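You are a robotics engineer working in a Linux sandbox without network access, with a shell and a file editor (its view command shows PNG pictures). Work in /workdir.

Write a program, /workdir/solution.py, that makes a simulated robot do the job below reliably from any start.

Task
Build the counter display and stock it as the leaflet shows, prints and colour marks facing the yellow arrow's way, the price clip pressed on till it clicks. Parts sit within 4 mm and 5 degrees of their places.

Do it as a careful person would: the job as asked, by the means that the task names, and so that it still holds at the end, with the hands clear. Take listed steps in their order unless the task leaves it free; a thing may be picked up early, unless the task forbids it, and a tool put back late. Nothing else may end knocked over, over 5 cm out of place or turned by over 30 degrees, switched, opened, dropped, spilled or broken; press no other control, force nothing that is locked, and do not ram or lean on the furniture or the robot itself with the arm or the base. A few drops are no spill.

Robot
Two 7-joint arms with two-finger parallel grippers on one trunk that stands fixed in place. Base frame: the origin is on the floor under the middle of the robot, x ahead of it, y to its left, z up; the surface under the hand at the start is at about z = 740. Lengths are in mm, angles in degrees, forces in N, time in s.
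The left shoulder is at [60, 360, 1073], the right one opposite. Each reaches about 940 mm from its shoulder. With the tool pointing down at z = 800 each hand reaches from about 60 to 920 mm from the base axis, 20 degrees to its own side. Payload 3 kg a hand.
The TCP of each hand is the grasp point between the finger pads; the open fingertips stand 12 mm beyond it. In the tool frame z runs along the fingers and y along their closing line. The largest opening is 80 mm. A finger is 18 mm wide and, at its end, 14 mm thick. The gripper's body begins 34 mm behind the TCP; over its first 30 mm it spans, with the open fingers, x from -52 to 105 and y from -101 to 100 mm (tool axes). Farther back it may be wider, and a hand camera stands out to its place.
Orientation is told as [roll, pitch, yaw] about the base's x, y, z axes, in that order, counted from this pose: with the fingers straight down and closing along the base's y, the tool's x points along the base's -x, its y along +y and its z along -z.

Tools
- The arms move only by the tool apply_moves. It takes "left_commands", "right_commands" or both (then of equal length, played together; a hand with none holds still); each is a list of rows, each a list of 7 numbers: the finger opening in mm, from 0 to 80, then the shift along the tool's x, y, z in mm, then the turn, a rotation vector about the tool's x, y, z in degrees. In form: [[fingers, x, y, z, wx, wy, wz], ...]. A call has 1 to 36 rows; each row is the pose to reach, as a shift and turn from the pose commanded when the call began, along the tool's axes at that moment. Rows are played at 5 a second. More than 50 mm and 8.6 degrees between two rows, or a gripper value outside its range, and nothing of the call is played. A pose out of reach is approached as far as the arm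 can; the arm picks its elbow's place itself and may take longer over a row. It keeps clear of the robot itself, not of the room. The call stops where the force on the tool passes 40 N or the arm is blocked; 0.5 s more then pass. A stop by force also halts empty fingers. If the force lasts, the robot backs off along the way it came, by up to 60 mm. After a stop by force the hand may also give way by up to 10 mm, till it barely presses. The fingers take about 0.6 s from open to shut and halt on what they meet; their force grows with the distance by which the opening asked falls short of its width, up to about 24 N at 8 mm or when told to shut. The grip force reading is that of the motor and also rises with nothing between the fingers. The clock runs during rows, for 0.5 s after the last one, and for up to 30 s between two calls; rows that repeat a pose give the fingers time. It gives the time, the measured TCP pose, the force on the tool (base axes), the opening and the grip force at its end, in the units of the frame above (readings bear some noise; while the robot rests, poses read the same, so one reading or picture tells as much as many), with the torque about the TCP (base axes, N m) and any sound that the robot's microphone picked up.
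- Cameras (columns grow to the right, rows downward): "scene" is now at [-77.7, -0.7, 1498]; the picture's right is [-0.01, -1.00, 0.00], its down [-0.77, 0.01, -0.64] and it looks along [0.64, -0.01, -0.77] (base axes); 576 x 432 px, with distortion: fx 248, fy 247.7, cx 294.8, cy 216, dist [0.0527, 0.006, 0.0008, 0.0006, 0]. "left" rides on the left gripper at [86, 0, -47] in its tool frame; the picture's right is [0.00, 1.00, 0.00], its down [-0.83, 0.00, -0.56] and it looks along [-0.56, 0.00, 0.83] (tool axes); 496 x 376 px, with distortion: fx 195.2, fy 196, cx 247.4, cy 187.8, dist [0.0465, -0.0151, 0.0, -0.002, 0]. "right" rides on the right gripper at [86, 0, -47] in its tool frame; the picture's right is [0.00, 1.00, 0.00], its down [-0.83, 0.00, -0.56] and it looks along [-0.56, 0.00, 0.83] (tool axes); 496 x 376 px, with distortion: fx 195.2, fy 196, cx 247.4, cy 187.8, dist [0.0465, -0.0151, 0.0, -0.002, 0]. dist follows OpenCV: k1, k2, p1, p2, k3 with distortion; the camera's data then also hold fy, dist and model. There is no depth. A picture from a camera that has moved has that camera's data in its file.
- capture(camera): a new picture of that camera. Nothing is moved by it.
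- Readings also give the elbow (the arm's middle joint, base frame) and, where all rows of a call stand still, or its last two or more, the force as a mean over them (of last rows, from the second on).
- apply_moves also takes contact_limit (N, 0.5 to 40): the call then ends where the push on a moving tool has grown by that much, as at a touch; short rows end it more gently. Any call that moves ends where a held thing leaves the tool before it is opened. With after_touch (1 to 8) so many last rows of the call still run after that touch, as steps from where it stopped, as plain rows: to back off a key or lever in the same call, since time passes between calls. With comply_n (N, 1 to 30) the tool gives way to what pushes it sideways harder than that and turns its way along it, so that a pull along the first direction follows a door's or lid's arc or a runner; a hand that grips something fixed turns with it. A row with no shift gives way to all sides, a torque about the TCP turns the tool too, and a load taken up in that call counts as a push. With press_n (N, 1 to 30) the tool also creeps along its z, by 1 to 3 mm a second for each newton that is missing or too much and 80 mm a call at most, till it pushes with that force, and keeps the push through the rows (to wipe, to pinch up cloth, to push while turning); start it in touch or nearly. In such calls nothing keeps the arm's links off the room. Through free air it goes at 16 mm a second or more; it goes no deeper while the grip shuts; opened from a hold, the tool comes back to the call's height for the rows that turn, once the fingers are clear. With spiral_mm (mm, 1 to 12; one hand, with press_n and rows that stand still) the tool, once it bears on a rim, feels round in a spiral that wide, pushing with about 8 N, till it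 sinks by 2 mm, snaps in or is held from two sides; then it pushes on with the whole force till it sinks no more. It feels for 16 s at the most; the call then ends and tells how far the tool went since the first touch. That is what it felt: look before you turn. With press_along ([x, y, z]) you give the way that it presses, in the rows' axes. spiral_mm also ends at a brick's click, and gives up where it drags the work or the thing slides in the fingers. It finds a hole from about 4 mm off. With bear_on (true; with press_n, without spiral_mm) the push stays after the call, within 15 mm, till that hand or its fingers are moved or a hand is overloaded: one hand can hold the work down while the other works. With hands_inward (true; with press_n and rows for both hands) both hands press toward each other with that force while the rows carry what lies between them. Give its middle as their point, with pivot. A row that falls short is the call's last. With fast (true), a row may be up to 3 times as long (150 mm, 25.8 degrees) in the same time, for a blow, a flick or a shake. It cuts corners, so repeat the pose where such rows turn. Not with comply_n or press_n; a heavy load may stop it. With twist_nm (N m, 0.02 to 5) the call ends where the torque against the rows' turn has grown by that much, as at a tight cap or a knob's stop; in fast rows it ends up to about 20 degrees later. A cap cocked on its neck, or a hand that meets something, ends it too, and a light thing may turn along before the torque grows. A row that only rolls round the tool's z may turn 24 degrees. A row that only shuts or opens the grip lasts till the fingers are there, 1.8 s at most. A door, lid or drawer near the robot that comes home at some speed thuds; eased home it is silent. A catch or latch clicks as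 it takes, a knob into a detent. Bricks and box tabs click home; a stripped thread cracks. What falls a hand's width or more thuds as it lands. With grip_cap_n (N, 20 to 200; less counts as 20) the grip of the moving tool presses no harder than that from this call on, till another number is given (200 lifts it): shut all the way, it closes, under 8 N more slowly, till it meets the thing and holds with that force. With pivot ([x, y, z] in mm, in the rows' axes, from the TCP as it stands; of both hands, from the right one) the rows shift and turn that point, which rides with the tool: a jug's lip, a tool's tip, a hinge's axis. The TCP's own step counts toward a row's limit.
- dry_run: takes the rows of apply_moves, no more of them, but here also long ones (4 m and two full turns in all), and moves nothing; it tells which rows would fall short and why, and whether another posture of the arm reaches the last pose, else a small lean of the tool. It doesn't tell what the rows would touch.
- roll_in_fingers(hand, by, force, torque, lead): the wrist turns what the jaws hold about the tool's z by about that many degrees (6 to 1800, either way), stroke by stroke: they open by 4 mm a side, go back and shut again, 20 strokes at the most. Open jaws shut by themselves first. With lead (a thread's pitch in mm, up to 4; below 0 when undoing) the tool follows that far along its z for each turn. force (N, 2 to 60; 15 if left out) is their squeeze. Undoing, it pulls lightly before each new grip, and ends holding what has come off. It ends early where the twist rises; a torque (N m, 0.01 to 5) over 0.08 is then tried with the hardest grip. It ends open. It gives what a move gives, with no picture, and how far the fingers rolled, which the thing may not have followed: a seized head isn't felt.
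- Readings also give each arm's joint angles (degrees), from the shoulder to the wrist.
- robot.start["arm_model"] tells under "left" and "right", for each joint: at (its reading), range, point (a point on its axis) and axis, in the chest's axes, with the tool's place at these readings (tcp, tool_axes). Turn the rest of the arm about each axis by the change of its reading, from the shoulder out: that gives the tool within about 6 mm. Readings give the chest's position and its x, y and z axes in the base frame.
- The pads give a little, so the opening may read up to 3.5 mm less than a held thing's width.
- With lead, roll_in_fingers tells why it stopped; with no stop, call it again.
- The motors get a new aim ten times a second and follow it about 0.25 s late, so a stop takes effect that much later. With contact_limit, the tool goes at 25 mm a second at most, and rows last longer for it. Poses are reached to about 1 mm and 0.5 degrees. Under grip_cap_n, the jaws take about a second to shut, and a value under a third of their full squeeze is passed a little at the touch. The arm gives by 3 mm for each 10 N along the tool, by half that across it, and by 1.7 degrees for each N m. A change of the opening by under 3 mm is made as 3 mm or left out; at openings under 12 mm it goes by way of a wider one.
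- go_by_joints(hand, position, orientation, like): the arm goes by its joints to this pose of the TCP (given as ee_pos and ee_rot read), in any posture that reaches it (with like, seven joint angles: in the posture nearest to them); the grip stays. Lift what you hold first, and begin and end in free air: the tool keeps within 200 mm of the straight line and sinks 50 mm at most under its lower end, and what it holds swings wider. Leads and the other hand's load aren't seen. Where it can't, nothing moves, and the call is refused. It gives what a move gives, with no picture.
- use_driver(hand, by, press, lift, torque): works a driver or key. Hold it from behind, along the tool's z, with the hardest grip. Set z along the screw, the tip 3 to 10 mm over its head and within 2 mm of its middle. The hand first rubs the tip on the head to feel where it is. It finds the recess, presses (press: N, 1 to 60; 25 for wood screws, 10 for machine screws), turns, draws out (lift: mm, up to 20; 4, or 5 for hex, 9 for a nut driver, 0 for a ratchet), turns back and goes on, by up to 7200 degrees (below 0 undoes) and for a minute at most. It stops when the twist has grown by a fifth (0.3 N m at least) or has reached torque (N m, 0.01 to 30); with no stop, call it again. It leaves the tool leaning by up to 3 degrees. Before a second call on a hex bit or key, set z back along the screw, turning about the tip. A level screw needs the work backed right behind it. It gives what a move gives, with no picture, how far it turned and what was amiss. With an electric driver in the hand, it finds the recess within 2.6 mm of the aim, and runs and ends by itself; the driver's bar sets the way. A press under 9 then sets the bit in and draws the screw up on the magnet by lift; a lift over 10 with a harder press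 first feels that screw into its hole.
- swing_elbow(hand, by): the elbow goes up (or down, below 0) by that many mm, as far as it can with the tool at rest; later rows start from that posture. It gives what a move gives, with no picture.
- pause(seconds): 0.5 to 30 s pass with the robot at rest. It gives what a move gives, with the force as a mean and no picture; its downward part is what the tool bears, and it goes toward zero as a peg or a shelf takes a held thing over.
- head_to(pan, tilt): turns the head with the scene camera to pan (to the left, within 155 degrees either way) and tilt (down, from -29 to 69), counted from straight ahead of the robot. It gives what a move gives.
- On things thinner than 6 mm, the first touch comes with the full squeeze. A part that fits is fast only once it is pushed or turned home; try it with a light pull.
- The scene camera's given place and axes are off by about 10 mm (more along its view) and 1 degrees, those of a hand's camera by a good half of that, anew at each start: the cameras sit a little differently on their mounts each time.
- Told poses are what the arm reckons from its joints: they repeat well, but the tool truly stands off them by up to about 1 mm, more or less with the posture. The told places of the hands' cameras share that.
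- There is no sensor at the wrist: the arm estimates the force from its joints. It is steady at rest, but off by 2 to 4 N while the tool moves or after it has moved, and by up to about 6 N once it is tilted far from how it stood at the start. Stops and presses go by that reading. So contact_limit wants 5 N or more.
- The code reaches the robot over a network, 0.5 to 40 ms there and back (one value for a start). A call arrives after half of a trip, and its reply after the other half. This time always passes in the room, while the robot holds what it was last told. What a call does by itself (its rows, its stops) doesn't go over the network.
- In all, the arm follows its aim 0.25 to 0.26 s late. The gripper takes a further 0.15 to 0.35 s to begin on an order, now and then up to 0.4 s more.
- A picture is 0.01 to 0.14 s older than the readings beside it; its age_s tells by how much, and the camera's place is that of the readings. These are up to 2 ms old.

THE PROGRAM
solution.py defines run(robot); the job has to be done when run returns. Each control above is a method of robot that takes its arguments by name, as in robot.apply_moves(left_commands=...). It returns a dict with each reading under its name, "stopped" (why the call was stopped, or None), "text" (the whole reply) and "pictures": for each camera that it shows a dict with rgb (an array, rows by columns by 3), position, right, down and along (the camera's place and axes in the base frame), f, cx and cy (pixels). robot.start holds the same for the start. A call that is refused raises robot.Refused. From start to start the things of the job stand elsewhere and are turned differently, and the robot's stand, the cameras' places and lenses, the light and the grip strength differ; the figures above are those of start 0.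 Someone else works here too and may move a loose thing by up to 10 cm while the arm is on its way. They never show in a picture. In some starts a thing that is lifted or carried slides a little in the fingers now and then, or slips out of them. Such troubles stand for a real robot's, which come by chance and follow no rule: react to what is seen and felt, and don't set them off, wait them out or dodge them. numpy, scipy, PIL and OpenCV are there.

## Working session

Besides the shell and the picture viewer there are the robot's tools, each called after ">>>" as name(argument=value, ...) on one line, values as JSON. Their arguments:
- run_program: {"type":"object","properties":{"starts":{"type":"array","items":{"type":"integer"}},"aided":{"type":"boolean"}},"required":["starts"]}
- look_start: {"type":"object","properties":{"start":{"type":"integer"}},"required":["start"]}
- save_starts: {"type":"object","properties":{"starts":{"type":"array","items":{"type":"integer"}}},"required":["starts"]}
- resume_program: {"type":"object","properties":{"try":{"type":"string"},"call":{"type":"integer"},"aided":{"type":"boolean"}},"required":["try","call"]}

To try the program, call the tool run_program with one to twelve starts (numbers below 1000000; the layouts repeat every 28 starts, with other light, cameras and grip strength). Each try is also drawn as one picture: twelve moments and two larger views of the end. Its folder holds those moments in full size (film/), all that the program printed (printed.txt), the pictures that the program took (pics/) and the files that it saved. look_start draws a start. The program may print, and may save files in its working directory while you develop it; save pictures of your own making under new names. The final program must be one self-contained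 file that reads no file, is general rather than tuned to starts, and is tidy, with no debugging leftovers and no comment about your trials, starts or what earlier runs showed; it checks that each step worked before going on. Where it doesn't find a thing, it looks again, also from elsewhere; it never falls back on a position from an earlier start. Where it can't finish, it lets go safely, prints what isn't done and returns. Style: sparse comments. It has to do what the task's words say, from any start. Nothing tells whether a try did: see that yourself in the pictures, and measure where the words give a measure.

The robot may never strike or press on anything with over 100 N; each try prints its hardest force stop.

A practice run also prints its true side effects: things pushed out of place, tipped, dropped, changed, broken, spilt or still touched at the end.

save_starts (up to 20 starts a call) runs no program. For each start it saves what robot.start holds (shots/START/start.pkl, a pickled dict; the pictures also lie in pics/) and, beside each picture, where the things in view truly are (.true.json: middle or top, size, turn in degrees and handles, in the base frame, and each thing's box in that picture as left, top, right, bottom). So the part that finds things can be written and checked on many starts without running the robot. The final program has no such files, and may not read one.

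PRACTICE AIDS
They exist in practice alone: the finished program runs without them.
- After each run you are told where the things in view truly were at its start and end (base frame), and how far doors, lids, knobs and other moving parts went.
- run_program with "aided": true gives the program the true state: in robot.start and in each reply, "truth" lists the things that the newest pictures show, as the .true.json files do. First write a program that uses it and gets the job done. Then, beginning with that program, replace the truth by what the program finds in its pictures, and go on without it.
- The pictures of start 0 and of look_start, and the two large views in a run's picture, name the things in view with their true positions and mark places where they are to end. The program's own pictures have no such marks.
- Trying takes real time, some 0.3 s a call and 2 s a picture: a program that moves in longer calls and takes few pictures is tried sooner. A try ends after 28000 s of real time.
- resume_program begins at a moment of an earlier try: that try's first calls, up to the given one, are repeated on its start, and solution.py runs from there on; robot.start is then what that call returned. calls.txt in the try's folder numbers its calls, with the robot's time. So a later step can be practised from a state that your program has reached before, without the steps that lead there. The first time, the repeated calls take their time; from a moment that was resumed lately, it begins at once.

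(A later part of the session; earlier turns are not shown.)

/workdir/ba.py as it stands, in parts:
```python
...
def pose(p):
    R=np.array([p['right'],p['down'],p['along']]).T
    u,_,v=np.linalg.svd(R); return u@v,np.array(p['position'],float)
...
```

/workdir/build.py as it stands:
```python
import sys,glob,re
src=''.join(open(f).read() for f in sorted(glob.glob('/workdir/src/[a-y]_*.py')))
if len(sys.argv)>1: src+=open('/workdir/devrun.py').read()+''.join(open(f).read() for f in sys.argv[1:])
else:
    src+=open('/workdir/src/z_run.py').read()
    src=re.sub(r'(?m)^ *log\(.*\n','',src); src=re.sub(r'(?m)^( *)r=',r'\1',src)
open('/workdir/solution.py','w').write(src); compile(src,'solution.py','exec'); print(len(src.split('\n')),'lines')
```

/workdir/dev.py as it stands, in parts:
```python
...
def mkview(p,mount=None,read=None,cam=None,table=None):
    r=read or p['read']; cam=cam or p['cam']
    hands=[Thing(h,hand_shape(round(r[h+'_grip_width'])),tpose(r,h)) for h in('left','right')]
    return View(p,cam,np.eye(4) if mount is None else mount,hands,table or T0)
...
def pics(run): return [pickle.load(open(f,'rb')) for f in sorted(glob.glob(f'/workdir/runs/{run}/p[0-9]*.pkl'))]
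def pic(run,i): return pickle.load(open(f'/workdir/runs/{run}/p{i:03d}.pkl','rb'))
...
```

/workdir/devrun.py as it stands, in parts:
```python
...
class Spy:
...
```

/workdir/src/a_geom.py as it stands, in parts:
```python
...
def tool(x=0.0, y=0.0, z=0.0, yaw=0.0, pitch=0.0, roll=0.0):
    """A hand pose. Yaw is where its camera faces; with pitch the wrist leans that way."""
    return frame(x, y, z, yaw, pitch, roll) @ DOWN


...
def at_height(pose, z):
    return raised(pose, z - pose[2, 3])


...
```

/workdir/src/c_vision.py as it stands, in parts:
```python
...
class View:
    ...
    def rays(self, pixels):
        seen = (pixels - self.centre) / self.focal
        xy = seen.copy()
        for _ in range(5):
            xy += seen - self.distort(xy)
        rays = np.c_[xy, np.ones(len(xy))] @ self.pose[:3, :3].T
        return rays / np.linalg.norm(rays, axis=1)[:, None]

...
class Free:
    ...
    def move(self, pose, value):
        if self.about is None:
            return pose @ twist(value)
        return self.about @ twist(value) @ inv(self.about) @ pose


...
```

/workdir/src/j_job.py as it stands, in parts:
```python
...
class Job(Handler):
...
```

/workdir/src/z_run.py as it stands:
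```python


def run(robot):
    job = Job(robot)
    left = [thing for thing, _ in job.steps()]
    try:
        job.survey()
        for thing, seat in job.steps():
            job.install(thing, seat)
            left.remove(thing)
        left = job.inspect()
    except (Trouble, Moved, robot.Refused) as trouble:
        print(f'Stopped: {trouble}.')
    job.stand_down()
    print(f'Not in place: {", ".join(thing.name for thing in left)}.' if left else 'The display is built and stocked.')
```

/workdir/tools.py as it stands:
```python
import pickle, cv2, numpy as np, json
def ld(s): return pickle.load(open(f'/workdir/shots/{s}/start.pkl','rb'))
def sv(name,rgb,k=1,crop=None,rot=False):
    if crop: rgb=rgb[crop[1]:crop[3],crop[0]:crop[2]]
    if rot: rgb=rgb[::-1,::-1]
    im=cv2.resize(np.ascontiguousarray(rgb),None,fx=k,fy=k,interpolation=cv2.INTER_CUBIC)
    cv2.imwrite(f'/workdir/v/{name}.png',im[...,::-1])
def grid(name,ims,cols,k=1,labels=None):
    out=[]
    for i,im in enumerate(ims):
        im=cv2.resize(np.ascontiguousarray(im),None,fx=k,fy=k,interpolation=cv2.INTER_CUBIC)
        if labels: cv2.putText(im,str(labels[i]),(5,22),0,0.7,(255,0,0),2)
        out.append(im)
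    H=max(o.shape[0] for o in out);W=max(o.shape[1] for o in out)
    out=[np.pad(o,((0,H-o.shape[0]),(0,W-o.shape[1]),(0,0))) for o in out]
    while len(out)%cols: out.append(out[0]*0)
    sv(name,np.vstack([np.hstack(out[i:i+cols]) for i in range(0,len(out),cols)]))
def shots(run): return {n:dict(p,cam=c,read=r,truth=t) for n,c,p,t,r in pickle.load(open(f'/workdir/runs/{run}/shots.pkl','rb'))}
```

```bash
cd /workdir && cat src/e_arm.py src/f_cell.py
```

```text
# ---------------------------------------------------------------- the arms

CAMERA = np.array([86.0, 0.0, -47.0])
CAMERA_DIP = 56.0


class Arm:
    """One arm: its kinematics, its latest readings and what it holds."""

    def __init__(self, name, start):
        self.name, self.side = name, 1 if name == 'left' else -1
        model = start['arm_model'][name]
        chest, rest = np.eye(4), np.eye(4)
        chest[:3, :3], chest[:3, 3] = np.array(start['chest axes']).T, start['chest position']
        rest[:3, :3], rest[:3, 3] = np.array(model['tool_axes']).T, model['tcp']
        self.rest, self.zero = chest @ rest, np.array(model['at'])
        self.points, self.axes = apply(chest, model['point']), np.array(model['axis']) @ chest[:3, :3].T
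        self.axes /= np.linalg.norm(self.axes, axis=1)[:, None]
        self.cross = np.cross(np.eye(3), self.axes[:, None])
        self.low, self.high = np.array(model['range']).T
        self.shoulder = self.points[0]
        self.mount = np.eye(4)
        self.held = self.grip = self.width = None
        self.asked = min(80.0, start[f'{name}_grip_width'])
        self.read(start)
        self.aim, self.moves = self.pose, 0
        self.camera = inv(self.pose) @ camera_pose(start['pictures'][name])

    def read(self, reply):
        self.settle(tool(*reply[f'{self.name}_ee_pos'], *reply[f'{self.name}_ee_rot'][::-1]))
        self.joints = np.array(reply[f'{self.name}_joint angles'], float)
        self.opening = reply[f'{self.name}_grip_width']
        self.force = np.array(reply[f'{self.name}_wrist_force'], float)

    def settle(self, pose):
        self.pose = pose
        if self.held:
            self.held.pose = pose @ self.grip

    def release(self):
        thing, self.held = self.held, None
        thing.shape = thing.usual
        return thing

    def hand(self, pose=None, opening=None):
        opening = self.opening if opening is None else opening
        return Thing(self.name, hand_shape(round(opening)), self.pose if pose is None else pose)

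    def links(self, joints):
        """The tool's pose and each joint's point and axis."""
        angle = np.radians(joints - self.zero)[:, None, None]
        turns = np.tile(np.eye(4), (7, 1, 1))
        turns[:, :3, :3] += np.sin(angle) * self.cross + (1 - np.cos(angle)) * self.cross @ self.cross
        turns[:, :3, 3] = self.points - (turns[:, :3, :3] @ self.points[..., None])[..., 0]
        for i in range(1, 7):
            turns[i] = turns[i - 1] @ turns[i]
        spin = turns[:, :3, :3]
        return (turns[6] @ self.rest, (spin @ self.points[..., None])[..., 0] + turns[:, :3, 3],
                (spin @ self.axes[..., None])[..., 0])

    def forearm(self, joints):
        _, points, _ = self.links(joints)
        span = points[4] - points[3]
        length = np.linalg.norm(span)
        return Thing('forearm', forearm_shape(round(length)),
                     frame(*points[3], heading(span), -np.degrees(np.arcsin(span[2] / length))))

    def angles(self, pose):
        """Yaw, pitch and roll of a hand pose, with the yaw wound as the last joint can take it."""
        turn = pose @ DOWN
        yaw, pitch, roll = heading(turn[:, 0]), heading([np.hypot(*turn[:2, 0]), -turn[2, 0]]), heading(turn[2, 2:0:-1])
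        middle = heading(apply(pose, [0, 0, -150]) - self.shoulder) - 45 * self.side
        return np.array([middle + wrap(yaw - middle), pitch, roll])

    def posture(self, pose):
        """Joint angles that reach the pose with the elbow up, or None, and how strained they are."""
        ahead = heading(apply(pose, [0, 0, -150]) - self.shoulder)
        joints = np.array([-self.side * ahead, 15, 0, 110, 0, 60, self.side * (self.angles(pose)[0] - ahead)], float)
        for _ in range(40):
            now, points, axes = self.links(joints)
            error = np.r_[(pose[:3, 3] - now[:3, 3]) / 300,
                          cv2.Rodrigues(pose[:3, :3] @ now[:3, :3].T)[0].ravel()]
            near = np.exp((self.low - joints) / 9), np.exp((joints - self.high) / 9)
            if np.abs(error).max() < 0.002:
                return joints, float((near[0] + near[1]).sum() * 4 + (joints[2] / 70) ** 2 + (joints[4] / 110) ** 2)
            jacobian = np.r_[np.cross(axes, now[:3, 3] - points).T / 300, axes.T]
            ease = 1 / (1 + 12 * (near[0] + near[1]))
            inverse = (jacobian * ease).T @ np.linalg.inv((jacobian * ease) @ jacobian.T + 1e-3 * np.eye(6))
            wish = 0.25 * (near[0] - near[1]) - 0.2 * np.radians(joints) * [0, 0, 1, 0, 0, 0, 0]
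            step = np.degrees(inverse @ (error - jacobian @ wish) + wish)
            joints = np.clip(joints + step * min(1, 25 / np.abs(step).max()), self.low + 3, self.high - 3)
        return None, np.inf

    def eased(self, pose):
        """A pose, leant toward the shoulder as far as it takes to reach it."""
        ahead = frame(*pose[:3, 3], heading(pose[:3, 3] - self.shoulder))
        leant = (ahead @ frame(pitch=-lean) @ inv(ahead) @ pose for lean in (0, 8, 16, 24, 32))
        return next((option for option in leant if self.posture(option)[1] < 2.5), pose)

    def steps(self, poses, length, turn):
        """The way through some poses, cut into steps no longer than these."""
        out = []
        for start, end in zip(poses, poses[1:]):
            first, last = self.angles(start), self.angles(end)
            count = int(np.ceil(max(np.linalg.norm(end[:3, 3] - start[:3, 3]) / length,
                                    np.abs(last - first).sum() / turn, 1e-3)))
            out += [tool(*(start[:3, 3] + s * (end[:3, 3] - start[:3, 3])), *(first + s * (last - first)))
                    for s in np.arange(1, count + 1) / count]
        return out


def watching(target, distance, azimuth, dip):
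    """The hand pose whose camera looks at the target."""
    pose = tool(0, 0, 0, azimuth, dip - CAMERA_DIP)
    return shifted(pose, target - distance * frame(0, 0, 0, azimuth, dip)[:3, 0] - apply(pose, CAMERA))


# ---------------------------------------------------------------- moving about

WORKTOP = Thing('table', Shape([box(100, 1500, -1200, 1200, -80, 0, 'table')]), frame(0, 0, TABLE))


class Trouble(Exception):
    """A step can't go on as planned."""


class Moved(Exception):
    """A thing is not where it was thought to be."""

    def __init__(self, thing, how):
        super().__init__(f'the {thing.name} {how}')
        self.thing = thing


class Cell:
    """The robot, the things known to be around it, and ways of moving among them."""

    def __init__(self, robot):
        self.robot = robot
        self.left, self.right = self.arms = [Arm(name, robot.start) for name in ('left', 'right')]
        self.things = []
        self.sounds = []
        self.table = ConvexHull(rectangle(200, 1000, -750, 750))

    def other(self, arm):
        return self.right if arm is self.left else self.left

    def note(self, reply):
        self.sounds += [line for line in reply['text'].split('\n') if line.startswith('heard')]
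        for arm in self.arms:
            arm.read(reply)
        return reply['stopped']

    def rows(self, arm, poses):
        rows, last = [], np.zeros(3)
        for pose in poses:
            row = untwist(inv(arm.aim) @ pose)
            around = row[3:] * (1 - 360 / max(np.linalg.norm(row[3:]), 1e-6))
            last = min(row[3:], around, key=lambda turn: np.linalg.norm(turn - last))
            rows.append([float(v) for v in (arm.asked, *row[:3], *last)])
        return {f'{arm.name}_commands': rows}

    def move(self, arm, *poses, step=45.0, rest=1, bearing=False, **options):
        """Goes straight from pose to pose. Gives why it stopped, if it did."""
        way = []
        for start, end in zip([arm.aim, *poses], poses):
            way += arm.steps([start, end], step, 8.0) + [end] * rest
        while way:
            count = sum(1 for _ in itertools.takewhile(lambda pose: apart(arm.aim, pose)[1] < 150, way[:36]))
            part, way = way[:count], way[count:]
            stopped = self.note(self.robot.apply_moves(**self.rows(arm, part), **options))
            shift, turn = apart(part[-1], arm.pose)
            if not stopped and not bearing and (shift > 4 or turn > 2.5):
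                stopped = 'fell short'
            # The pose commanded is not told, so it is tracked, and in free air drawn toward the pose measured.
            if stopped:
                arm.aim, arm.moves = arm.pose, 0
            else:
                arm.moves += not bearing
                arm.aim = part[-1] if bearing else between(part[-1], arm.pose, max(0.2, 1 / arm.moves))
            if stopped and arm.held:
                self.note(self.robot.pause(seconds=0.5))
            self.check_grip()
            if stopped:
                return stopped
        return None

    def check_grip(self):
        for arm in self.arms:
            if arm.held and arm.opening < max(0.45 * arm.width, arm.width - 7):
                raise Moved(arm.release(), 'has left the fingers')

    def fingers(self, arm, opening):
        arm.asked = opening
        self.note(self.robot.apply_moves(**self.rows(arm, [arm.aim] * 2)))

    def in_reach(self, arm, poses):
        way = arm.steps([arm.aim, *poses], 2000, 70)
        return 'fall short' not in self.robot.dry_run(**self.rows(arm, way[:36]))['text']

    def obstacles(self, *without):
        return blocks_of([WORKTOP] + [t for t in self.things if t not in without])

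    def around(self, arm, *without):
        """All that an arm has to keep clear of."""
        other = self.other(arm)
        things = [t for t in self.things if t not in (arm.held, other.held, *without)]
        return blocks_of([WORKTOP, *things, *self.body(other)])

    def body(self, arm):
        return [arm.hand(), arm.forearm(arm.joints)] + [arm.held] * bool(arm.held)

    def clearance(self, arm, poses, obstacles, opening=None, load=None, enough=-np.inf):
        """The least gap of a hand and its load, a (thing, grip), on the way through some poses."""
        least, skip = np.inf, 0
        for pose in [poses[0], *arm.steps(poses, 5.0, 2.0)]:
            skip -= 1
            if skip < 0:
                moving = [arm.hand(pose, opening)] + ([load[0].at(pose @ load[1])] if load else [])
                gap = gap_between(blocks_of(moving), obstacles)
                least, skip = min(least, gap), int((gap - 12) / 8)
                if least < enough:
                    break
        return least

    def routes(self, arm, start, goal, obstacles, opening=None, load=None):
        """Free ways between two poses: straight, or up, across and down, if need be with a detour."""
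        def free(need, *poses):
            return self.clearance(arm, poses, obstacles, opening, load, need) >= need

        def across(*way):
            if free(14, *way) and all(arm.posture(pose)[0] is not None for pose in arm.steps([way[0], *way], 90, 45)):
                yield [*way, goal]

        first, last = (self.clearance(arm, [end], obstacles, opening, load) - 0.6 for end in (start, goal))
        need = min(14, first, last)
        if (need > 7 or apart(start, goal)[0] < 25) and free(need, start, goal):
            yield [goal]
        levels = []
        for height in np.arange(max(start[2, 3], goal[2, 3]) + 5, 1290, 18):
            up, over = (arm.eased(at_height(end, height)) for end in (start, goal))
            if not (free(min(3, first), start, up) and free(min(3, last), goal, over)):
                break
            levels.append((up, over))
            yield from across(up, over)
            middle = arm.steps([up, over], np.linalg.norm((up - over)[:3, 3]) / 1.9 + 1, 400)[0]
            out = (middle[:3, 3] - arm.shoulder) * [1, 1, 0]
            yield from across(up, shifted(middle, out * (480 / np.linalg.norm(out) - 1)), over)
        for (up, over), end, (x, y) in itertools.product(levels[::3], (0, 1), circle(0, 0, 160, 8)):
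            yield from across(up, arm.eased(shifted((up, over)[end], np.array([x, y, 0]))), over)

    def travel(self, arm, goal, **options):
        """Takes a hand, with what it holds, to a pose by a free way."""
        other = self.other(arm)
        self.make_room(arm, [goal])
        for remedy in (None, self.park, self.raise_elbow):
            if remedy:
                remedy(other if remedy == self.park else arm)
            load = arm.held and (arm.held, arm.grip)
            for way in itertools.islice(self.routes(arm, arm.aim, goal, self.around(arm), load=load), 4):
                if self.in_reach(arm, way):
                    stopped = self.move(arm, *way, **options)
                    if not stopped:
                        return
                    if stopped != 'fell short':
                        raise Trouble(f'the {arm.name} hand was stopped on its way: {stopped}')
                    break
        raise Trouble(f'there is no free way for the {arm.name} hand')

    def raise_elbow(self, arm):
        try:
            self.note(self.robot.swing_elbow(hand=arm.name, by=200))
        except self.robot.Refused:
            pass

    def make_room(self, arm, poses):
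        """Parks the other arm if it is near these poses."""
        other = self.other(arm)
        mine = [arm.hand(pose, 80) for pose in poses] + [arm.held.at(pose @ arm.grip) for pose in poses if arm.held]
        mine += [arm.forearm(joints) for joints, _ in map(arm.posture, poses) if joints is not None]
        if gap_between(blocks_of(mine), blocks_of(self.body(other))) < 18:
            self.park(other)

    def park(self, arm):
        """Takes an empty hand out of the way and straightens its arm's posture."""
        goal = tool(430, 570 * arm.side, 1140)
        if arm.held or apart(arm.aim, goal)[0] < 10:
            return
        for way in itertools.islice(self.routes(arm, arm.aim, goal, self.around(arm)), 4):
            if self.in_reach(arm, way) and not self.move(arm, *way):
                break
        if arm.pose[2, 3] > 1100 and arm.pose[1, 3] * arm.side > 330 and self.twisted(arm):
            try:
                self.note(self.robot.go_by_joints(hand=arm.name, position=goal[:3, 3].tolist(), orientation=[0, 0, 0],
                                                  like=arm.posture(goal)[0].tolist()))
                arm.aim, arm.moves = arm.pose, 0
            except self.robot.Refused:
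                pass

    def twisted(self, arm):
        return abs(arm.joints[2]) > 35

    def picture(self, arm):
        picture = self.robot.capture(camera=arm.name)['pictures'][arm.name]
        other = self.other(arm)
        arm.settle(camera_pose(picture) @ inv(arm.camera))
        return View(picture, arm.name, arm.mount, [arm.hand(), other.hand(), other.forearm(other.joints)], self.table)

    def viewpoints(self, arm, points, distance, azimuth=None, dip=55, either=False, extra=(), keep_off=()):
        """Free hand poses that show these points, the best first. Extra things count as being there."""
        target = (points.min(0) + points.max(0)) / 2
        extra = list(extra)
        there = [t for t in self.things if t.name not in [e.name for e in extra]] + extra
        obstacles = blocks_of([WORKTOP, *there, *keep_off])
        options = []
        for turn, down, far in itertools.product(range(0, 360, 15), (20, 30, 42, 55, 68, 80), (1.0, 1.2, 1.45, 1.75, 2.1)):
            off = 0 if azimuth is None else abs(wrap(turn - azimuth))
            off = min(off, 180 - off) if either else off
            options.append(((off / 45) ** 2 + ((down - dip) / 30) ** 2 + 2.5 * (far - 1), turn, down, far))
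        found = []
        for cost, turn, down, far in sorted(options):
            if len(found) > 5 and cost > found[2][0]:
                break
            pose = watching(target, distance * far, turn, down)
            joints, strain = arm.posture(pose)
            hand = arm.hand(pose, 80)
            if strain > 2 or gap_between(blocks_of([hand, arm.forearm(joints)]), obstacles) < 22:
                continue
            eye = apply(pose, CAMERA)
            span = np.linalg.norm(points - eye, axis=1)
            rays = (points - eye) / span[:, None]
            local = rays @ frame(0, 0, 0, turn, down)[:3, :3]
            shown = (abs(local[:, 1:]) < local[:, :1] * [1.15, 0.87]).all(1) & (cast(eye, rays, [*there, hand])[0] > span - 5)
            found.append((cost + strain + 7 * (1 - shown.mean()) + apart(arm.aim, pose)[1] / 400, pose))
            found.sort(key=lambda option: option[0])
        return [pose for _, pose in found]

    def aim_at(self, arm, points, distance, **wishes):
        """Takes a hand to a good place for a picture of these points."""
        for pose in self.viewpoints(arm, np.asarray(points), distance, **wishes)[:4]:
            try:
                if arm.asked < 80:
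                    self.fingers(arm, 80)
                return self.travel(arm, pose, rest=2)
            except Trouble:
                continue
        raise Trouble(f'the {arm.name} hand finds no place to look from')

    def look(self, arm, points, distance, **wishes):
        self.aim_at(arm, points, distance, **wishes)
        return self.picture(arm)
```

```bash
cd /workdir && cat > solution.py <<'E'
def run(robot):
    print(robot.start['text'][:1500])
    p=robot.capture(camera='scene')
E
python - <<'E'
from dev import *
for run,i in (('030_start29',125),('030_start37',None)):
    if i: print({k:v for k,v in pic(run,i)['read'].items() if 'joint' in k})
print(ld(0)['arm_model']['left']['range'])
E
```

```text
{'left_joint angles': [15.2, -0.9, 11.0, 156.0, 7.3, 39.6, 15.0], 'right_joint angles': [-64.3, -28.0, 29.7, 132.8, 14.3, 72.5, -42.3], "left joints allow a turn about the tool's z of": [220.0, -100.0]}
[[-164.0, 164.0], [-99.0, 99.0], [-164.0, 164.0], [6.0, 174.0], [-164.0, 164.0], [-33.0, 179.0], [-209.0, 119.0]]
```

>>> resume_program(try="030_start37", call=470)

```text
start 37: the program ran to its end; ended at 735 s after 1 calls; force stops 0; side effects: none; picture: runs/031_start37/film.png
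truly, at the start (base frame, mm): display base middle [423.0, 36.0, 758.0], turned 13.0 degrees; stepped wing middle [375.0, 415.0, 849.0], turned -95.0 degrees; stepped wing middle [372.0, 381.0, 849.0], turned -95.0 degrees; back brace middle [366.0, 311.0, 777.0], turned -5.0 degrees; header card middle [369.0, 346.0, 799.0], turned -5.0 degrees; round topper middle [282.0, 262.0, 785.0], turned -5.0 degrees; lip balm tier middle [462.0, -260.0, 762.0], turned -90.0 degrees; lip balm carton middle [268.0, -260.0, 785.0], turned -90.0 degrees; lip balm carton middle [268.0, -148.0, 785.0], turned -90.0 degrees; lip balm carton middle [300.0, -463.0, 751.0], turned 13.0 degrees; serum tier middle [528.0, -260.0, 762.0], turned -90.0 degrees; serum bottle middle [268.0, -316.0, 788.0], turned -90.0 degrees; serum bottle middle [326.0, -293.0, 788.0], turned -90.0 degrees; serum bottle middle [268.0, -204.0, 788.0], turned -90.0 degrees; cream tier middle [396.0, -260.0, 762.0], turned -90.0 degrees; cream carton middle [326.0, -359.0, 791.0], turned -90.0 degrees
truly, at the end (base frame, mm): display base middle [425.0, 36.0, 758.0], turned 14.0 degrees; stepped wing middle [530.0, 74.0, 844.0], turned 14.0 degrees; stepped wing middle [314.0, 20.0, 844.0], turned 14.0 degrees; back brace middle [402.0, 127.0, 812.0], turned 14.0 degrees; header card middle [289.0, 353.0, 799.0], turned -5.0 degrees; round topper middle [282.0, 262.0, 785.0], turned -5.0 degrees; lip balm tier middle [438.0, -20.0, 793.0], turned 14.0 degrees; lip balm carton middle [651.0, -38.0, 776.0], turned -45.0 degrees; lip balm carton middle [268.0, -148.0, 785.0], turned -90.0 degrees; lip balm carton middle [300.0, -463.0, 751.0], turned 13.0 degrees; serum tier middle [428.0, 28.0, 829.0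], turned 14.0 degrees; serum bottle middle [364.0, 12.0, 861.0], turned -164.0 degrees; serum bottle middle [428.0, 28.0, 861.0], turned -164.0 degrees; serum bottle middle [491.0, 44.0, 861.0], turned -75.0 degrees; cream tier middle [415.0, 75.0, 865.0], turned 14.0 degrees; cream carton middle [351.0, 58.0, 900.0], turned 14.0 degrees
time: 734.9
left_ee_pos: [632.1, -40.1, 1120.8]
left_ee_rot: [-0.1, -18.4, -134.8]
left_wrist_force: [1.2, 0.6, -0.7]
left_moment: [-0.01, 0.19, 0.11]
left_grip_width: 36.2
left_finger_force: 0.1
left_joint angles: [20.7, 31.4, 13.5, 68.0, 11.0, 85.5, -103.6]
left_elbow: [270.9, 258.9, 1301.0]
right_ee_pos: [430.4, -569.5, 1137.5]
right_ee_rot: [0.1, -0.2, -0.1]
right_wrist_force: [-1.7, 0.2, 1.8]
right_moment: [0.06, -0.06, -0.02]
right_grip_width: 79.5
right_finger_force: 0.0
right_joint angles: [-7.4, -25.4, -19.3, 133.3, -8.4, 70.9, -22.1]
right_elbow: [-7.9, -379.2, 1391.9]
left joints allow a turn about the tool's z of: [110.0, -230.0]
the left wrist leant on something, up to 60 N
chest position: [0.3, 0.3, 1073.0]
chest axes: [[1.0, 0.0, -0.0001], [0.0, 1.0, 0.0], [0.0001, 0.0, 1.0]]
head pan, tilt: [0.1, 57.4]
hardest press of base, trunk or arm so far: 44 N
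stops so far: 2
stopped in row 2 (left hand): the arm was blocked (hand on something outside); the commanded pose is now the measured one
```

```bash
cd /workdir && ls runs/031_start37 runs/031_start37/film runs/031_start37/pics; python - <<'E'
from dev import *
import PIL.Image as I
fs=sorted(glob.glob('/workdir/runs/031_start37/film/*'))
ims=[np.array(I.open(f).convert('RGB')) for f in (fs[-2:]+glob.glob('/workdir/runs/031_start37/pics/*scene.png')[-1:])]
print([i.shape for i in ims])
grid('a',[cv2.resize(i,(700,525)) for i in ims],2,1)
E
```

```text
runs/031_start37:
calls.txt
film
film.png
pics
printed.txt
solution.py

runs/031_start37/film:
00_0s.png
01_28s.png
02_78s.png
03_108s.png
04_136s.png
05_176s.png
06_252s.png
07_316s.png
08_392s.png
09_491s.png
10_681s.png
11_735s.png

runs/031_start37/pics:
519_scene.json
519_scene.png
[(400, 640, 3), (400, 640, 3), (432, 576, 3)]
```

View /workdir/v/a.png

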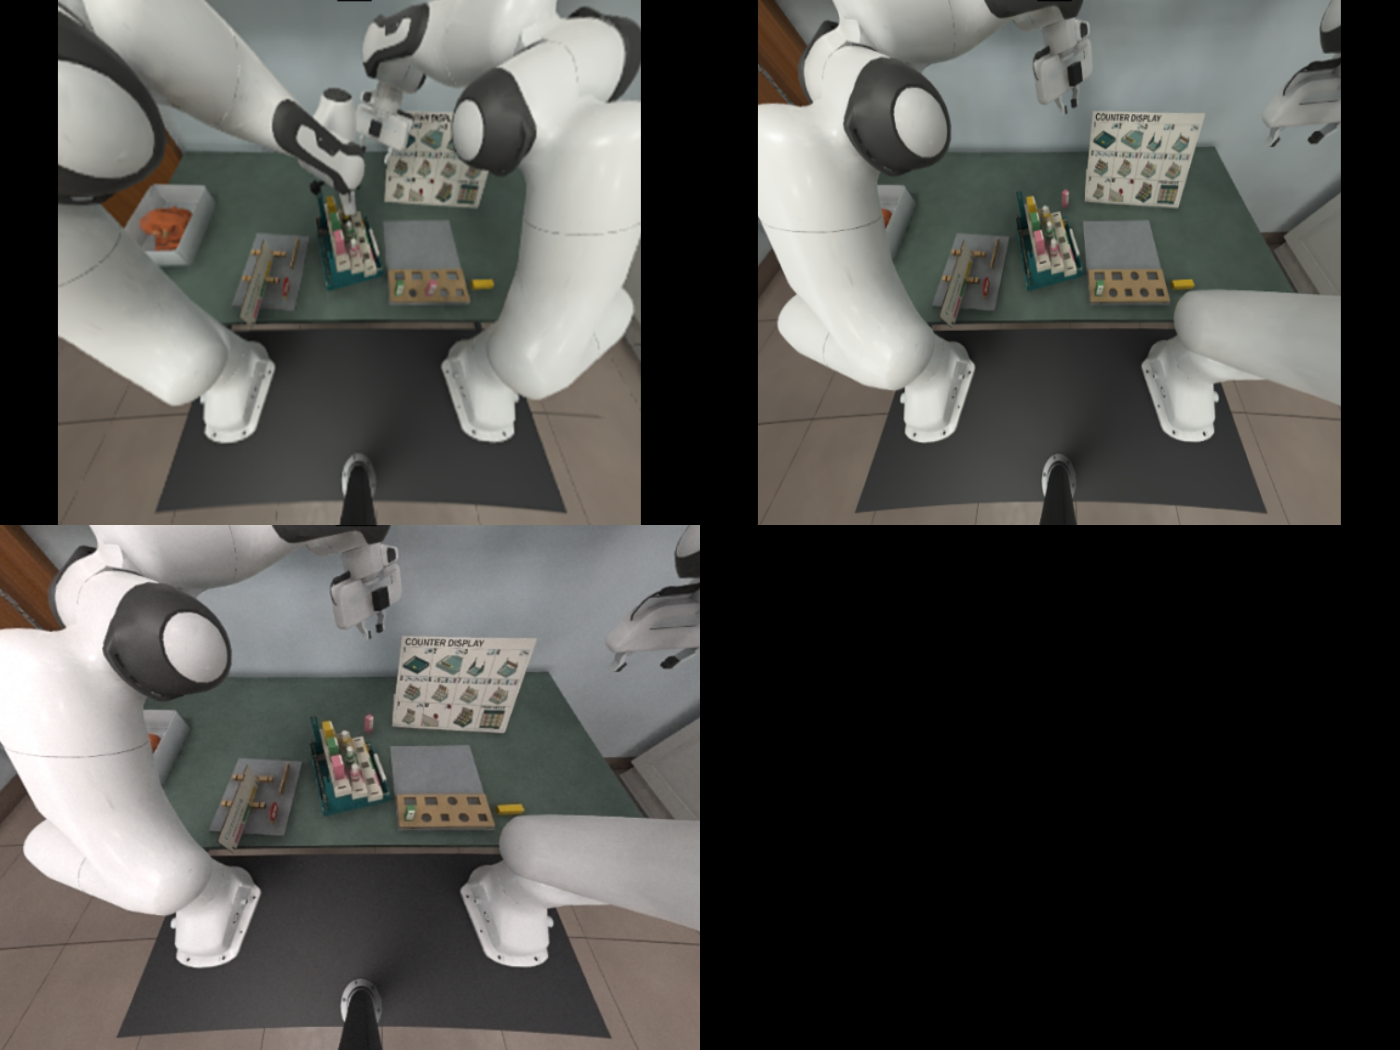

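```bash
cd /workdir && cat > xs.py <<'E'
def run(robot):
    J=Job(Spy(robot))
    for a in J.arms:
        J.move(a,at_height(a.aim,1125)); J.move(a,tool(400,560*a.side,1140))
    J.robot.capture(camera='scene')
    J.robot.head_to(pan=0,tilt=15); J.robot.capture(camera='scene')
    for a in J.arms:
        J.move(a,tool(400,330*a.side,1080,-20*a.side,-62)); J.robot.capture(camera=a.name)
E
python build.py xs.py
```

```text
2320 lines
```

>>> run_program(starts=[37,29,33,38])

```text
start 37: the program ran to its end; ended at 16 s after 11 calls; force stops 0; side effects: none; picture: runs/032_start37/film.png
truly, at the start (base frame, mm): display base middle [423.0, 36.0, 758.0], turned 13.0 degrees; stepped wing middle [375.0, 415.0, 849.0], turned -95.0 degrees; stepped wing middle [372.0, 381.0, 849.0], turned -95.0 degrees; back brace middle [366.0, 311.0, 777.0], turned -5.0 degrees; header card middle [369.0, 346.0, 799.0], turned -5.0 degrees; round topper middle [282.0, 262.0, 785.0], turned -5.0 degrees; lip balm tier middle [462.0, -260.0, 762.0], turned -90.0 degrees; lip balm carton middle [268.0, -260.0, 785.0], turned -90.0 degrees; lip balm carton middle [268.0, -148.0, 785.0], turned -90.0 degrees; lip balm carton middle [300.0, -463.0, 751.0], turned 13.0 degrees; serum tier middle [528.0, -260.0, 762.0], turned -90.0 degrees; serum bottle middle [268.0, -316.0, 788.0], turned -90.0 degrees; serum bottle middle [326.0, -293.0, 788.0], turned -90.0 degrees; serum bottle middle [268.0, -204.0, 788.0], turned -90.0 degrees; cream tier middle [396.0, -260.0, 762.0], turned -90.0 degrees; cream carton middle [326.0, -359.0, 791.0], turned -90.0 degrees
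truly, at the end (base frame, mm): display base middle [423.0, 36.0, 758.0], turned 13.0 degrees; stepped wing middle [375.0, 415.0, 849.0], turned -95.0 degrees; stepped wing middle [372.0, 381.0, 849.0], turned -95.0 degrees; back brace middle [366.0, 311.0, 777.0], turned -5.0 degrees; header card middle [369.0, 346.0, 799.0], turned -5.0 degrees; lip balm tier middle [462.0, -260.0, 762.0], turned -90.0 degrees; serum tier middle [528.0, -260.0, 762.0], turned -90.0 degrees; cream tier middle [396.0, -260.0, 762.0], turned -90.0 degrees; price clip middle [416.0, 252.0, 767.0], turned -5.0 degrees; card stand middle [367.0, 331.0, 759.0], turned -95.0 degrees; goods board middle [400.0, -260.0, 750.0], turned -90.0 degrees; leaflet middle [745.0, -349.0, 873.0], turned -96.0 degrees

start 29: the program ran to its end; ended at 17 s after 11 calls; force stops 0; side effects: none; picture: runs/032_start29/film.png
truly, at the start (base frame, mm): display base middle [451.0, -10.0, 758.0], turned -90.0 degrees; stepped wing middle [461.0, 356.0, 849.0], turned -95.0 degrees; stepped wing middle [458.0, 322.0, 849.0], turned -95.0 degrees; back brace middle [452.0, 252.0, 777.0], turned -5.0 degrees; header card middle [455.0, 287.0, 799.0], turned -5.0 degrees; round topper middle [367.0, 204.0, 785.0], turned -5.0 degrees; lip balm tier middle [504.0, -294.0, 762.0], turned -87.0 degrees; lip balm carton middle [310.0, -305.0, 785.0], turned -87.0 degrees; lip balm carton middle [304.0, -193.0, 785.0], turned -87.0 degrees; lip balm carton middle [316.0, -416.0, 785.0], turned -87.0 degrees; serum tier middle [570.0, -291.0, 762.0], turned -87.0 degrees; serum bottle middle [313.0, -360.0, 788.0], turned -87.0 degrees; serum bottle middle [370.0, -334.0, 788.0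], turned -87.0 degrees; serum bottle middle [311.0, -486.0, 779.0], turned -48.0 degrees; cream tier middle [438.0, -298.0, 762.0], turned -87.0 degrees; cream carton middle [371.0, -488.0, 782.0], turned -152.0 degrees
truly, at the end (base frame, mm): display base middle [451.0, -10.0, 758.0], turned -90.0 degrees; stepped wing middle [461.0, 356.0, 849.0], turned -95.0 degrees; stepped wing middle [458.0, 322.0, 849.0], turned -95.0 degrees; back brace middle [452.0, 252.0, 777.0], turned -5.0 degrees; header card middle [455.0, 287.0, 799.0], turned -5.0 degrees; lip balm tier middle [504.0, -294.0, 762.0], turned -87.0 degrees; serum tier middle [570.0, -291.0, 762.0], turned -87.0 degrees; price clip middle [518.0, 163.0, 754.0], turned 161.0 degrees; goods board middle [442.0, -298.0, 750.0], turned -87.0 degrees; card stand middle [453.0, 272.0, 759.0], turned -95.0 degrees

start 33: the program ran to its end; ended at 16 s after 11 calls; force stops 0; side effects: none; picture: runs/032_start33/film.png
truly, at the start (base frame, mm): display base middle [672.0, -12.0, 758.0], turned -101.0 degrees; stepped wing middle [665.0, 363.0, 849.0], turned -99.0 degrees; stepped wing middle [660.0, 329.0, 849.0], turned -99.0 degrees; back brace middle [649.0, 260.0, 777.0], turned -9.0 degrees; header card middle [654.0, 295.0, 799.0], turned -9.0 degrees; round topper middle [562.0, 218.0, 785.0], turned -9.0 degrees; lip balm tier middle [712.0, -310.0, 762.0], turned -90.0 degrees; lip balm carton middle [518.0, -310.0, 785.0], turned -90.0 degrees; lip balm carton middle [518.0, -198.0, 785.0], turned -90.0 degrees; lip balm carton middle [559.0, -515.0, 751.0], turned 1.0 degrees; serum tier middle [778.0, -310.0, 762.0], turned -90.0 degrees; serum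 bottle middle [518.0, -366.0, 788.0], turned -90.0 degrees; serum bottle middle [576.0, -343.0, 788.0], turned -90.0 degrees; serum bottle middle [683.0, -485.0, 779.0], turned -120.0 degrees; cream tier middle [646.0, -310.0, 762.0], turned -90.0 degrees; cream carton middle [484.0, -483.0, 782.0], turned -163.0 degrees
truly, at the end (base frame, mm): display base middle [672.0, -12.0, 758.0], turned -101.0 degrees; stepped wing middle [665.0, 363.0, 849.0], turned -99.0 degrees; stepped wing middle [660.0, 329.0, 849.0], turned -99.0 degrees; back brace middle [649.0, 260.0, 777.0], turned -9.0 degrees; header card middle [654.0, 295.0, 799.0], turned -9.0 degrees; round topper middle [562.0, 218.0, 785.0], turned -9.0 degrees; lip balm tier middle [712.0, -310.0, 762.0], turned -90.0 degrees; lip balm carton middle [518.0, -310.0, 785.0], turned -90.0 degrees; lip balm carton middle [518.0, -198.0, 785.0], turned -90.0 degrees; lip balm carton middle [559.0, -515.0, 751.0], turned 1.0 degrees; serum tier middle [778.0, -310.0, 762.0], turned -90.0 degrees; serum bottle middle [518.0, -366.0, 788.0], turned -90.0 degrees; serum bottle middle [576.0, -343.0, 788.0], turned -90.0 degrees; serum bottle middle [683.0, -485.0, 779.0], turned -120.0 degrees; cream tier middle [646.0, -310.0, 762.0], turned -90.0 degrees; cream carton middle [576.0, -211.0, 791.0], turned -90.0 degrees

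start 38: the program ran to its end; ended at 16 s after 11 calls; force stops 0; side effects: none; picture: runs/032_start38/film.png
truly, at the start (base frame, mm): display base middle [400.0, 140.0, 758.0], turned -90.0 degrees; stepped wing middle [354.0, 520.0, 849.0], turned -80.0 degrees; stepped wing middle [360.0, 484.0, 849.0], turned -80.0 degrees; back brace middle [372.0, 415.0, 777.0], turned 10.0 degrees; header card middle [366.0, 450.0, 799.0], turned 10.0 degrees; round topper middle [302.0, 347.0, 785.0], turned 10.0 degrees; lip balm tier middle [469.0, -149.0, 762.0], turned -90.0 degrees; lip balm carton middle [275.0, -149.0, 785.0], turned -90.0 degrees; lip balm carton middle [275.0, -37.0, 785.0], turned -90.0 degrees; lip balm carton middle [234.0, -314.0, 776.0], turned -45.0 degrees; serum tier middle [535.0, -149.0, 762.0], turned -90.0 degrees; serum bottle middle [275.0, -205.0, 788.0], turned -90.0 degrees; serum bottle middle [333.0, -182.0, 788.0], turned -90.0 degrees; serum bottle middle [275.0, -93.0, 788.0], turned -90.0 degrees; cream tier middle [397.0, -122.0, 762.0], turned 94.0 degrees; cream carton middle [381.0, -334.0, 782.0], turned 160.0 degrees
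truly, at the end (base frame, mm): display base middle [400.0, 140.0, 758.0], turned -90.0 degrees; stepped wing middle [354.0, 520.0, 849.0], turned -80.0 degrees; stepped wing middle [360.0, 484.0, 849.0], turned -80.0 degrees; lip balm tier middle [469.0, -149.0, 762.0], turned -90.0 degrees; serum tier middle [535.0, -149.0, 762.0], turned -90.0 degrees; goods board middle [407.0, -149.0, 750.0], turned -90.0 degrees
```

```bash
cd /workdir && python - <<'E'
from dev import *
ims=[]
for s in (37,29,33,38):
    P=pics('032_start%d'%s)
    ims+=[cv2.resize(P[1]['rgb'],(496,376)),P[2]['rgb'][::-1,::-1],P[3]['rgb'][::-1,::-1]]
grid('a',ims,3,1)
E
```

```text
(no output)
```

View /workdir/v/a.png

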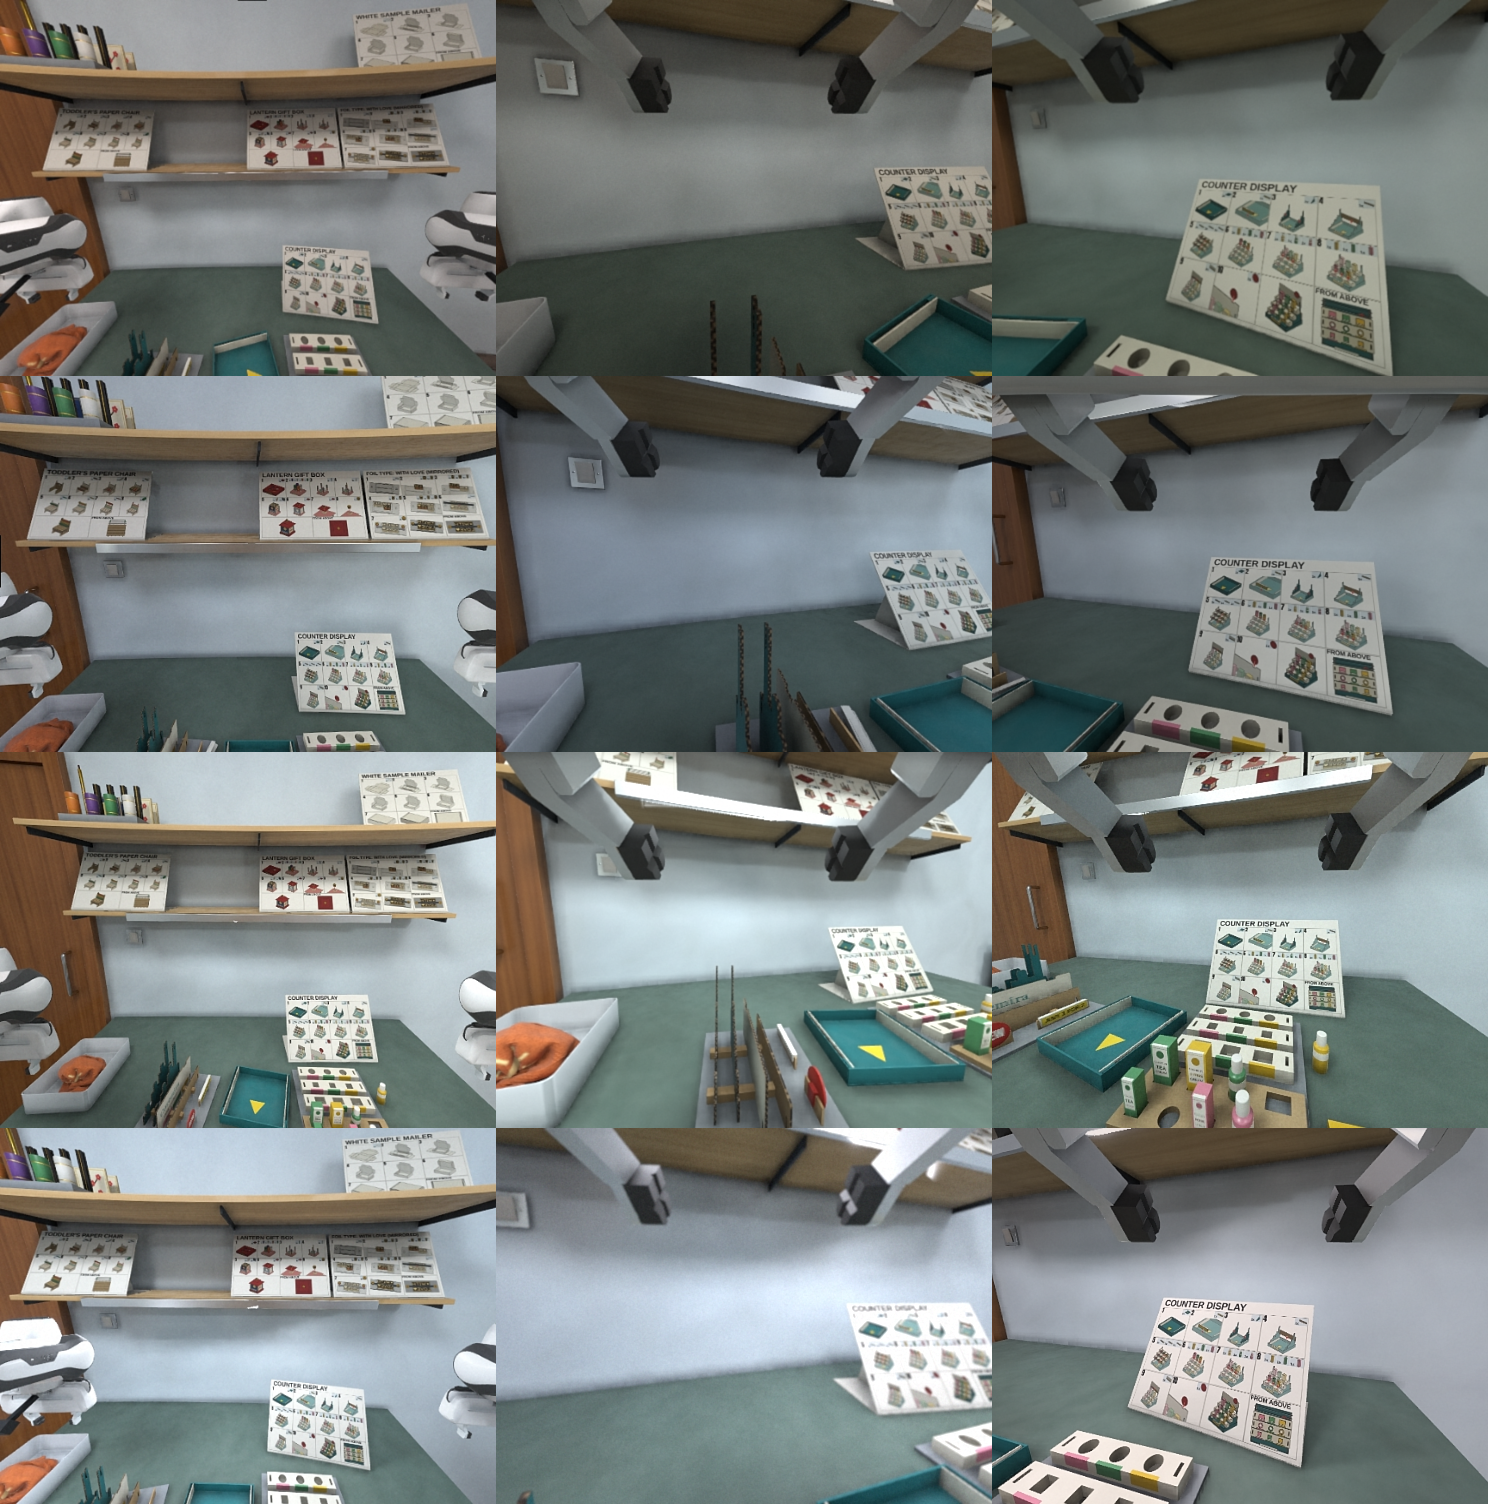

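```bash
cd /workdir && python - <<'E'
from dev import *
def ray(s,i,u,v):
    p=pic('032_start%d'%s,i); V=mkview(p)
    px=np.array([[u*576/496,v*432/376]]) if p['cam']=='scene' else np.array([[495-u,375-v]],float)
    return V.pose[:3,3],V.rays(px)[0]
def tri(*R):
    A=sum(np.eye(3)-np.outer(d,d) for o,d in R); b=sum((np.eye(3)-np.outer(d,d))@o for o,d in R); x=np.linalg.solve(A,b)
    return x.round(0),[round(float(np.linalg.norm(np.cross(x-o,d)))) for o,d in R]
def on(r,z=740): o,d=r; return (o+d*(z-o[2])/d[2]).round(0)
def atx(r,x): o,d=r; return (o+d*(x-o[0])/d[0]).round(0)
print('bar L',tri(ray(33,1,127,168),ray(33,2,119,42)))
print('bar R',tri(ray(33,1,390,168),ray(33,2,422,81),ray(33,3,380,22)))
print('shelf R',tri(ray(33,1,456,162),ray(33,2,475,85)),'L',tri(ray(33,1,64,161),ray(33,3,6,71)))
for s,rows in ((37,(267,266)),(29,(658-376,656-376)),(33,(1017-752,1017-752)),(38,(1403-1128,1406-1128))):
    print(s,'far edge',on(ray(s,1,130,rows[0])),on(ray(s,1,385,rows[1])))
print('upper shelf', [atx(ray(33,1,250,r),x) for r in (75,68) for x in (850,)])
print('bin',tri(ray(33,1,130,1038-752),ray(33,2,619-496,1000-752)),on(ray(33,1,93,1112-752)),on(ray(29,1,104,694-376),830),on(ray(37,1,117,303),830),on(ray(38,1,88,1435-1128),830))
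for r in sorted(glob.glob('runs/030*'))+sorted(glob.glob('runs/029*')):
    st=pickle.load(open(r+'/state_0.pkl','rb')); H=st['table']; P=H.points[H.vertices]; T={n:p for n,p,*_ in st['things']}
    print(r[5:],P.min(0).round(0),P.max(0).round(0),'leaflet',T['leaflet'][:2,3].round(0),'tray',T['tray'][:2,3].round(0),'rack',T['rack'][:2,3].round(0))
E
```

```text
bar L (array([ 988.,  579., 1375.]), [9, 9])
bar R (array([1004., -602., 1392.]), [23, 23, 13])
shelf R (array([ 985., -870., 1399.]), [2, 2]) L (array([ 968.,  820., 1400.]), [7, 7])
37 far edge [1004.  819.  740.] [1019. -869.  740.]
29 far edge [1044.  673.  740.] [1062. -723.  740.]
33 far edge [1217.  755.  740.] [1222. -793.  740.]
38 far edge [1000.  744.  740.] [ 977. -769.  740.]
upper shelf [array([ 850.,   15., 1728.]), array([ 850.,   15., 1749.])]
bin (array([946., 610., 802.]), [2, 2]) [637. 581. 740.] [715. 588. 830.] [650. 628. 830.] [691. 719. 830.]
030_start11 [ 221. -971.] [1081.  855.] leaflet [ 672. -377.] tray [ 445. -360.] rack [402. 237.]
030_start28 [-329. -880.] [1397. 1631.] leaflet [ 712. -365.] tray [ 495. -260.] rack [475. 325.]
030_start29 [ 216. -874.] [1096.  910.] leaflet [ 685. -384.] tray [ 436. -298.] rack [455. 287.]
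030_start32 [ 338. -900.] [1274. 1093.] leaflet [ 833. -311.] tray [ 545. -209.] rack [500. 370.]
030_start33 [ 427. -912.] [1276. 1094.] leaflet [ 866. -330.] tray [ 646. -309.] rack [654. 295.]
030_start34 [ 378. -905.] [1253.  958.] leaflet [ 833. -317.] tray [ 585. -247.] rack [592. 333.]
030_start37 [ 193. -873.] [1032.  961.] leaflet [ 656. -352.] tray [ 394. -260.] rack [368. 345.]
030_start38 [-334. -894.] [1099. 1526.] leaflet [ 646. -238.] tray [ 402. -149.] rack [365. 449.]
029_start11 [ 218. -968.] [1094.  859.] leaflet [ 668. -409.] tray [ 444. -360.] rack [401. 237.]
029_start12 [ 279. -876.] [1166. 1620.] leaflet [ 702. -314.] tray [ 495. -260.] rack [486. 340.]
029_start13 [ 333. -896.] [1189. 1621.] leaflet [ 766. -386.] tray [ 531. -292.] rack [535. 322.]
029_start15 [-263. -853.] [1134. 1217.] leaflet [ 631. -339.] tray [ 418. -260.] rack [416. 355.]
029_start16 [ 224. -890.] [1112.  921.] leaflet [ 721. -355.] tray [ 483. -250.] rack [498. 327.]
029_start8 [ 331. -883.] [1254. 1003.] leaflet [ 747. -394.] tray [ 537. -303.] rack [529. 319.]
```

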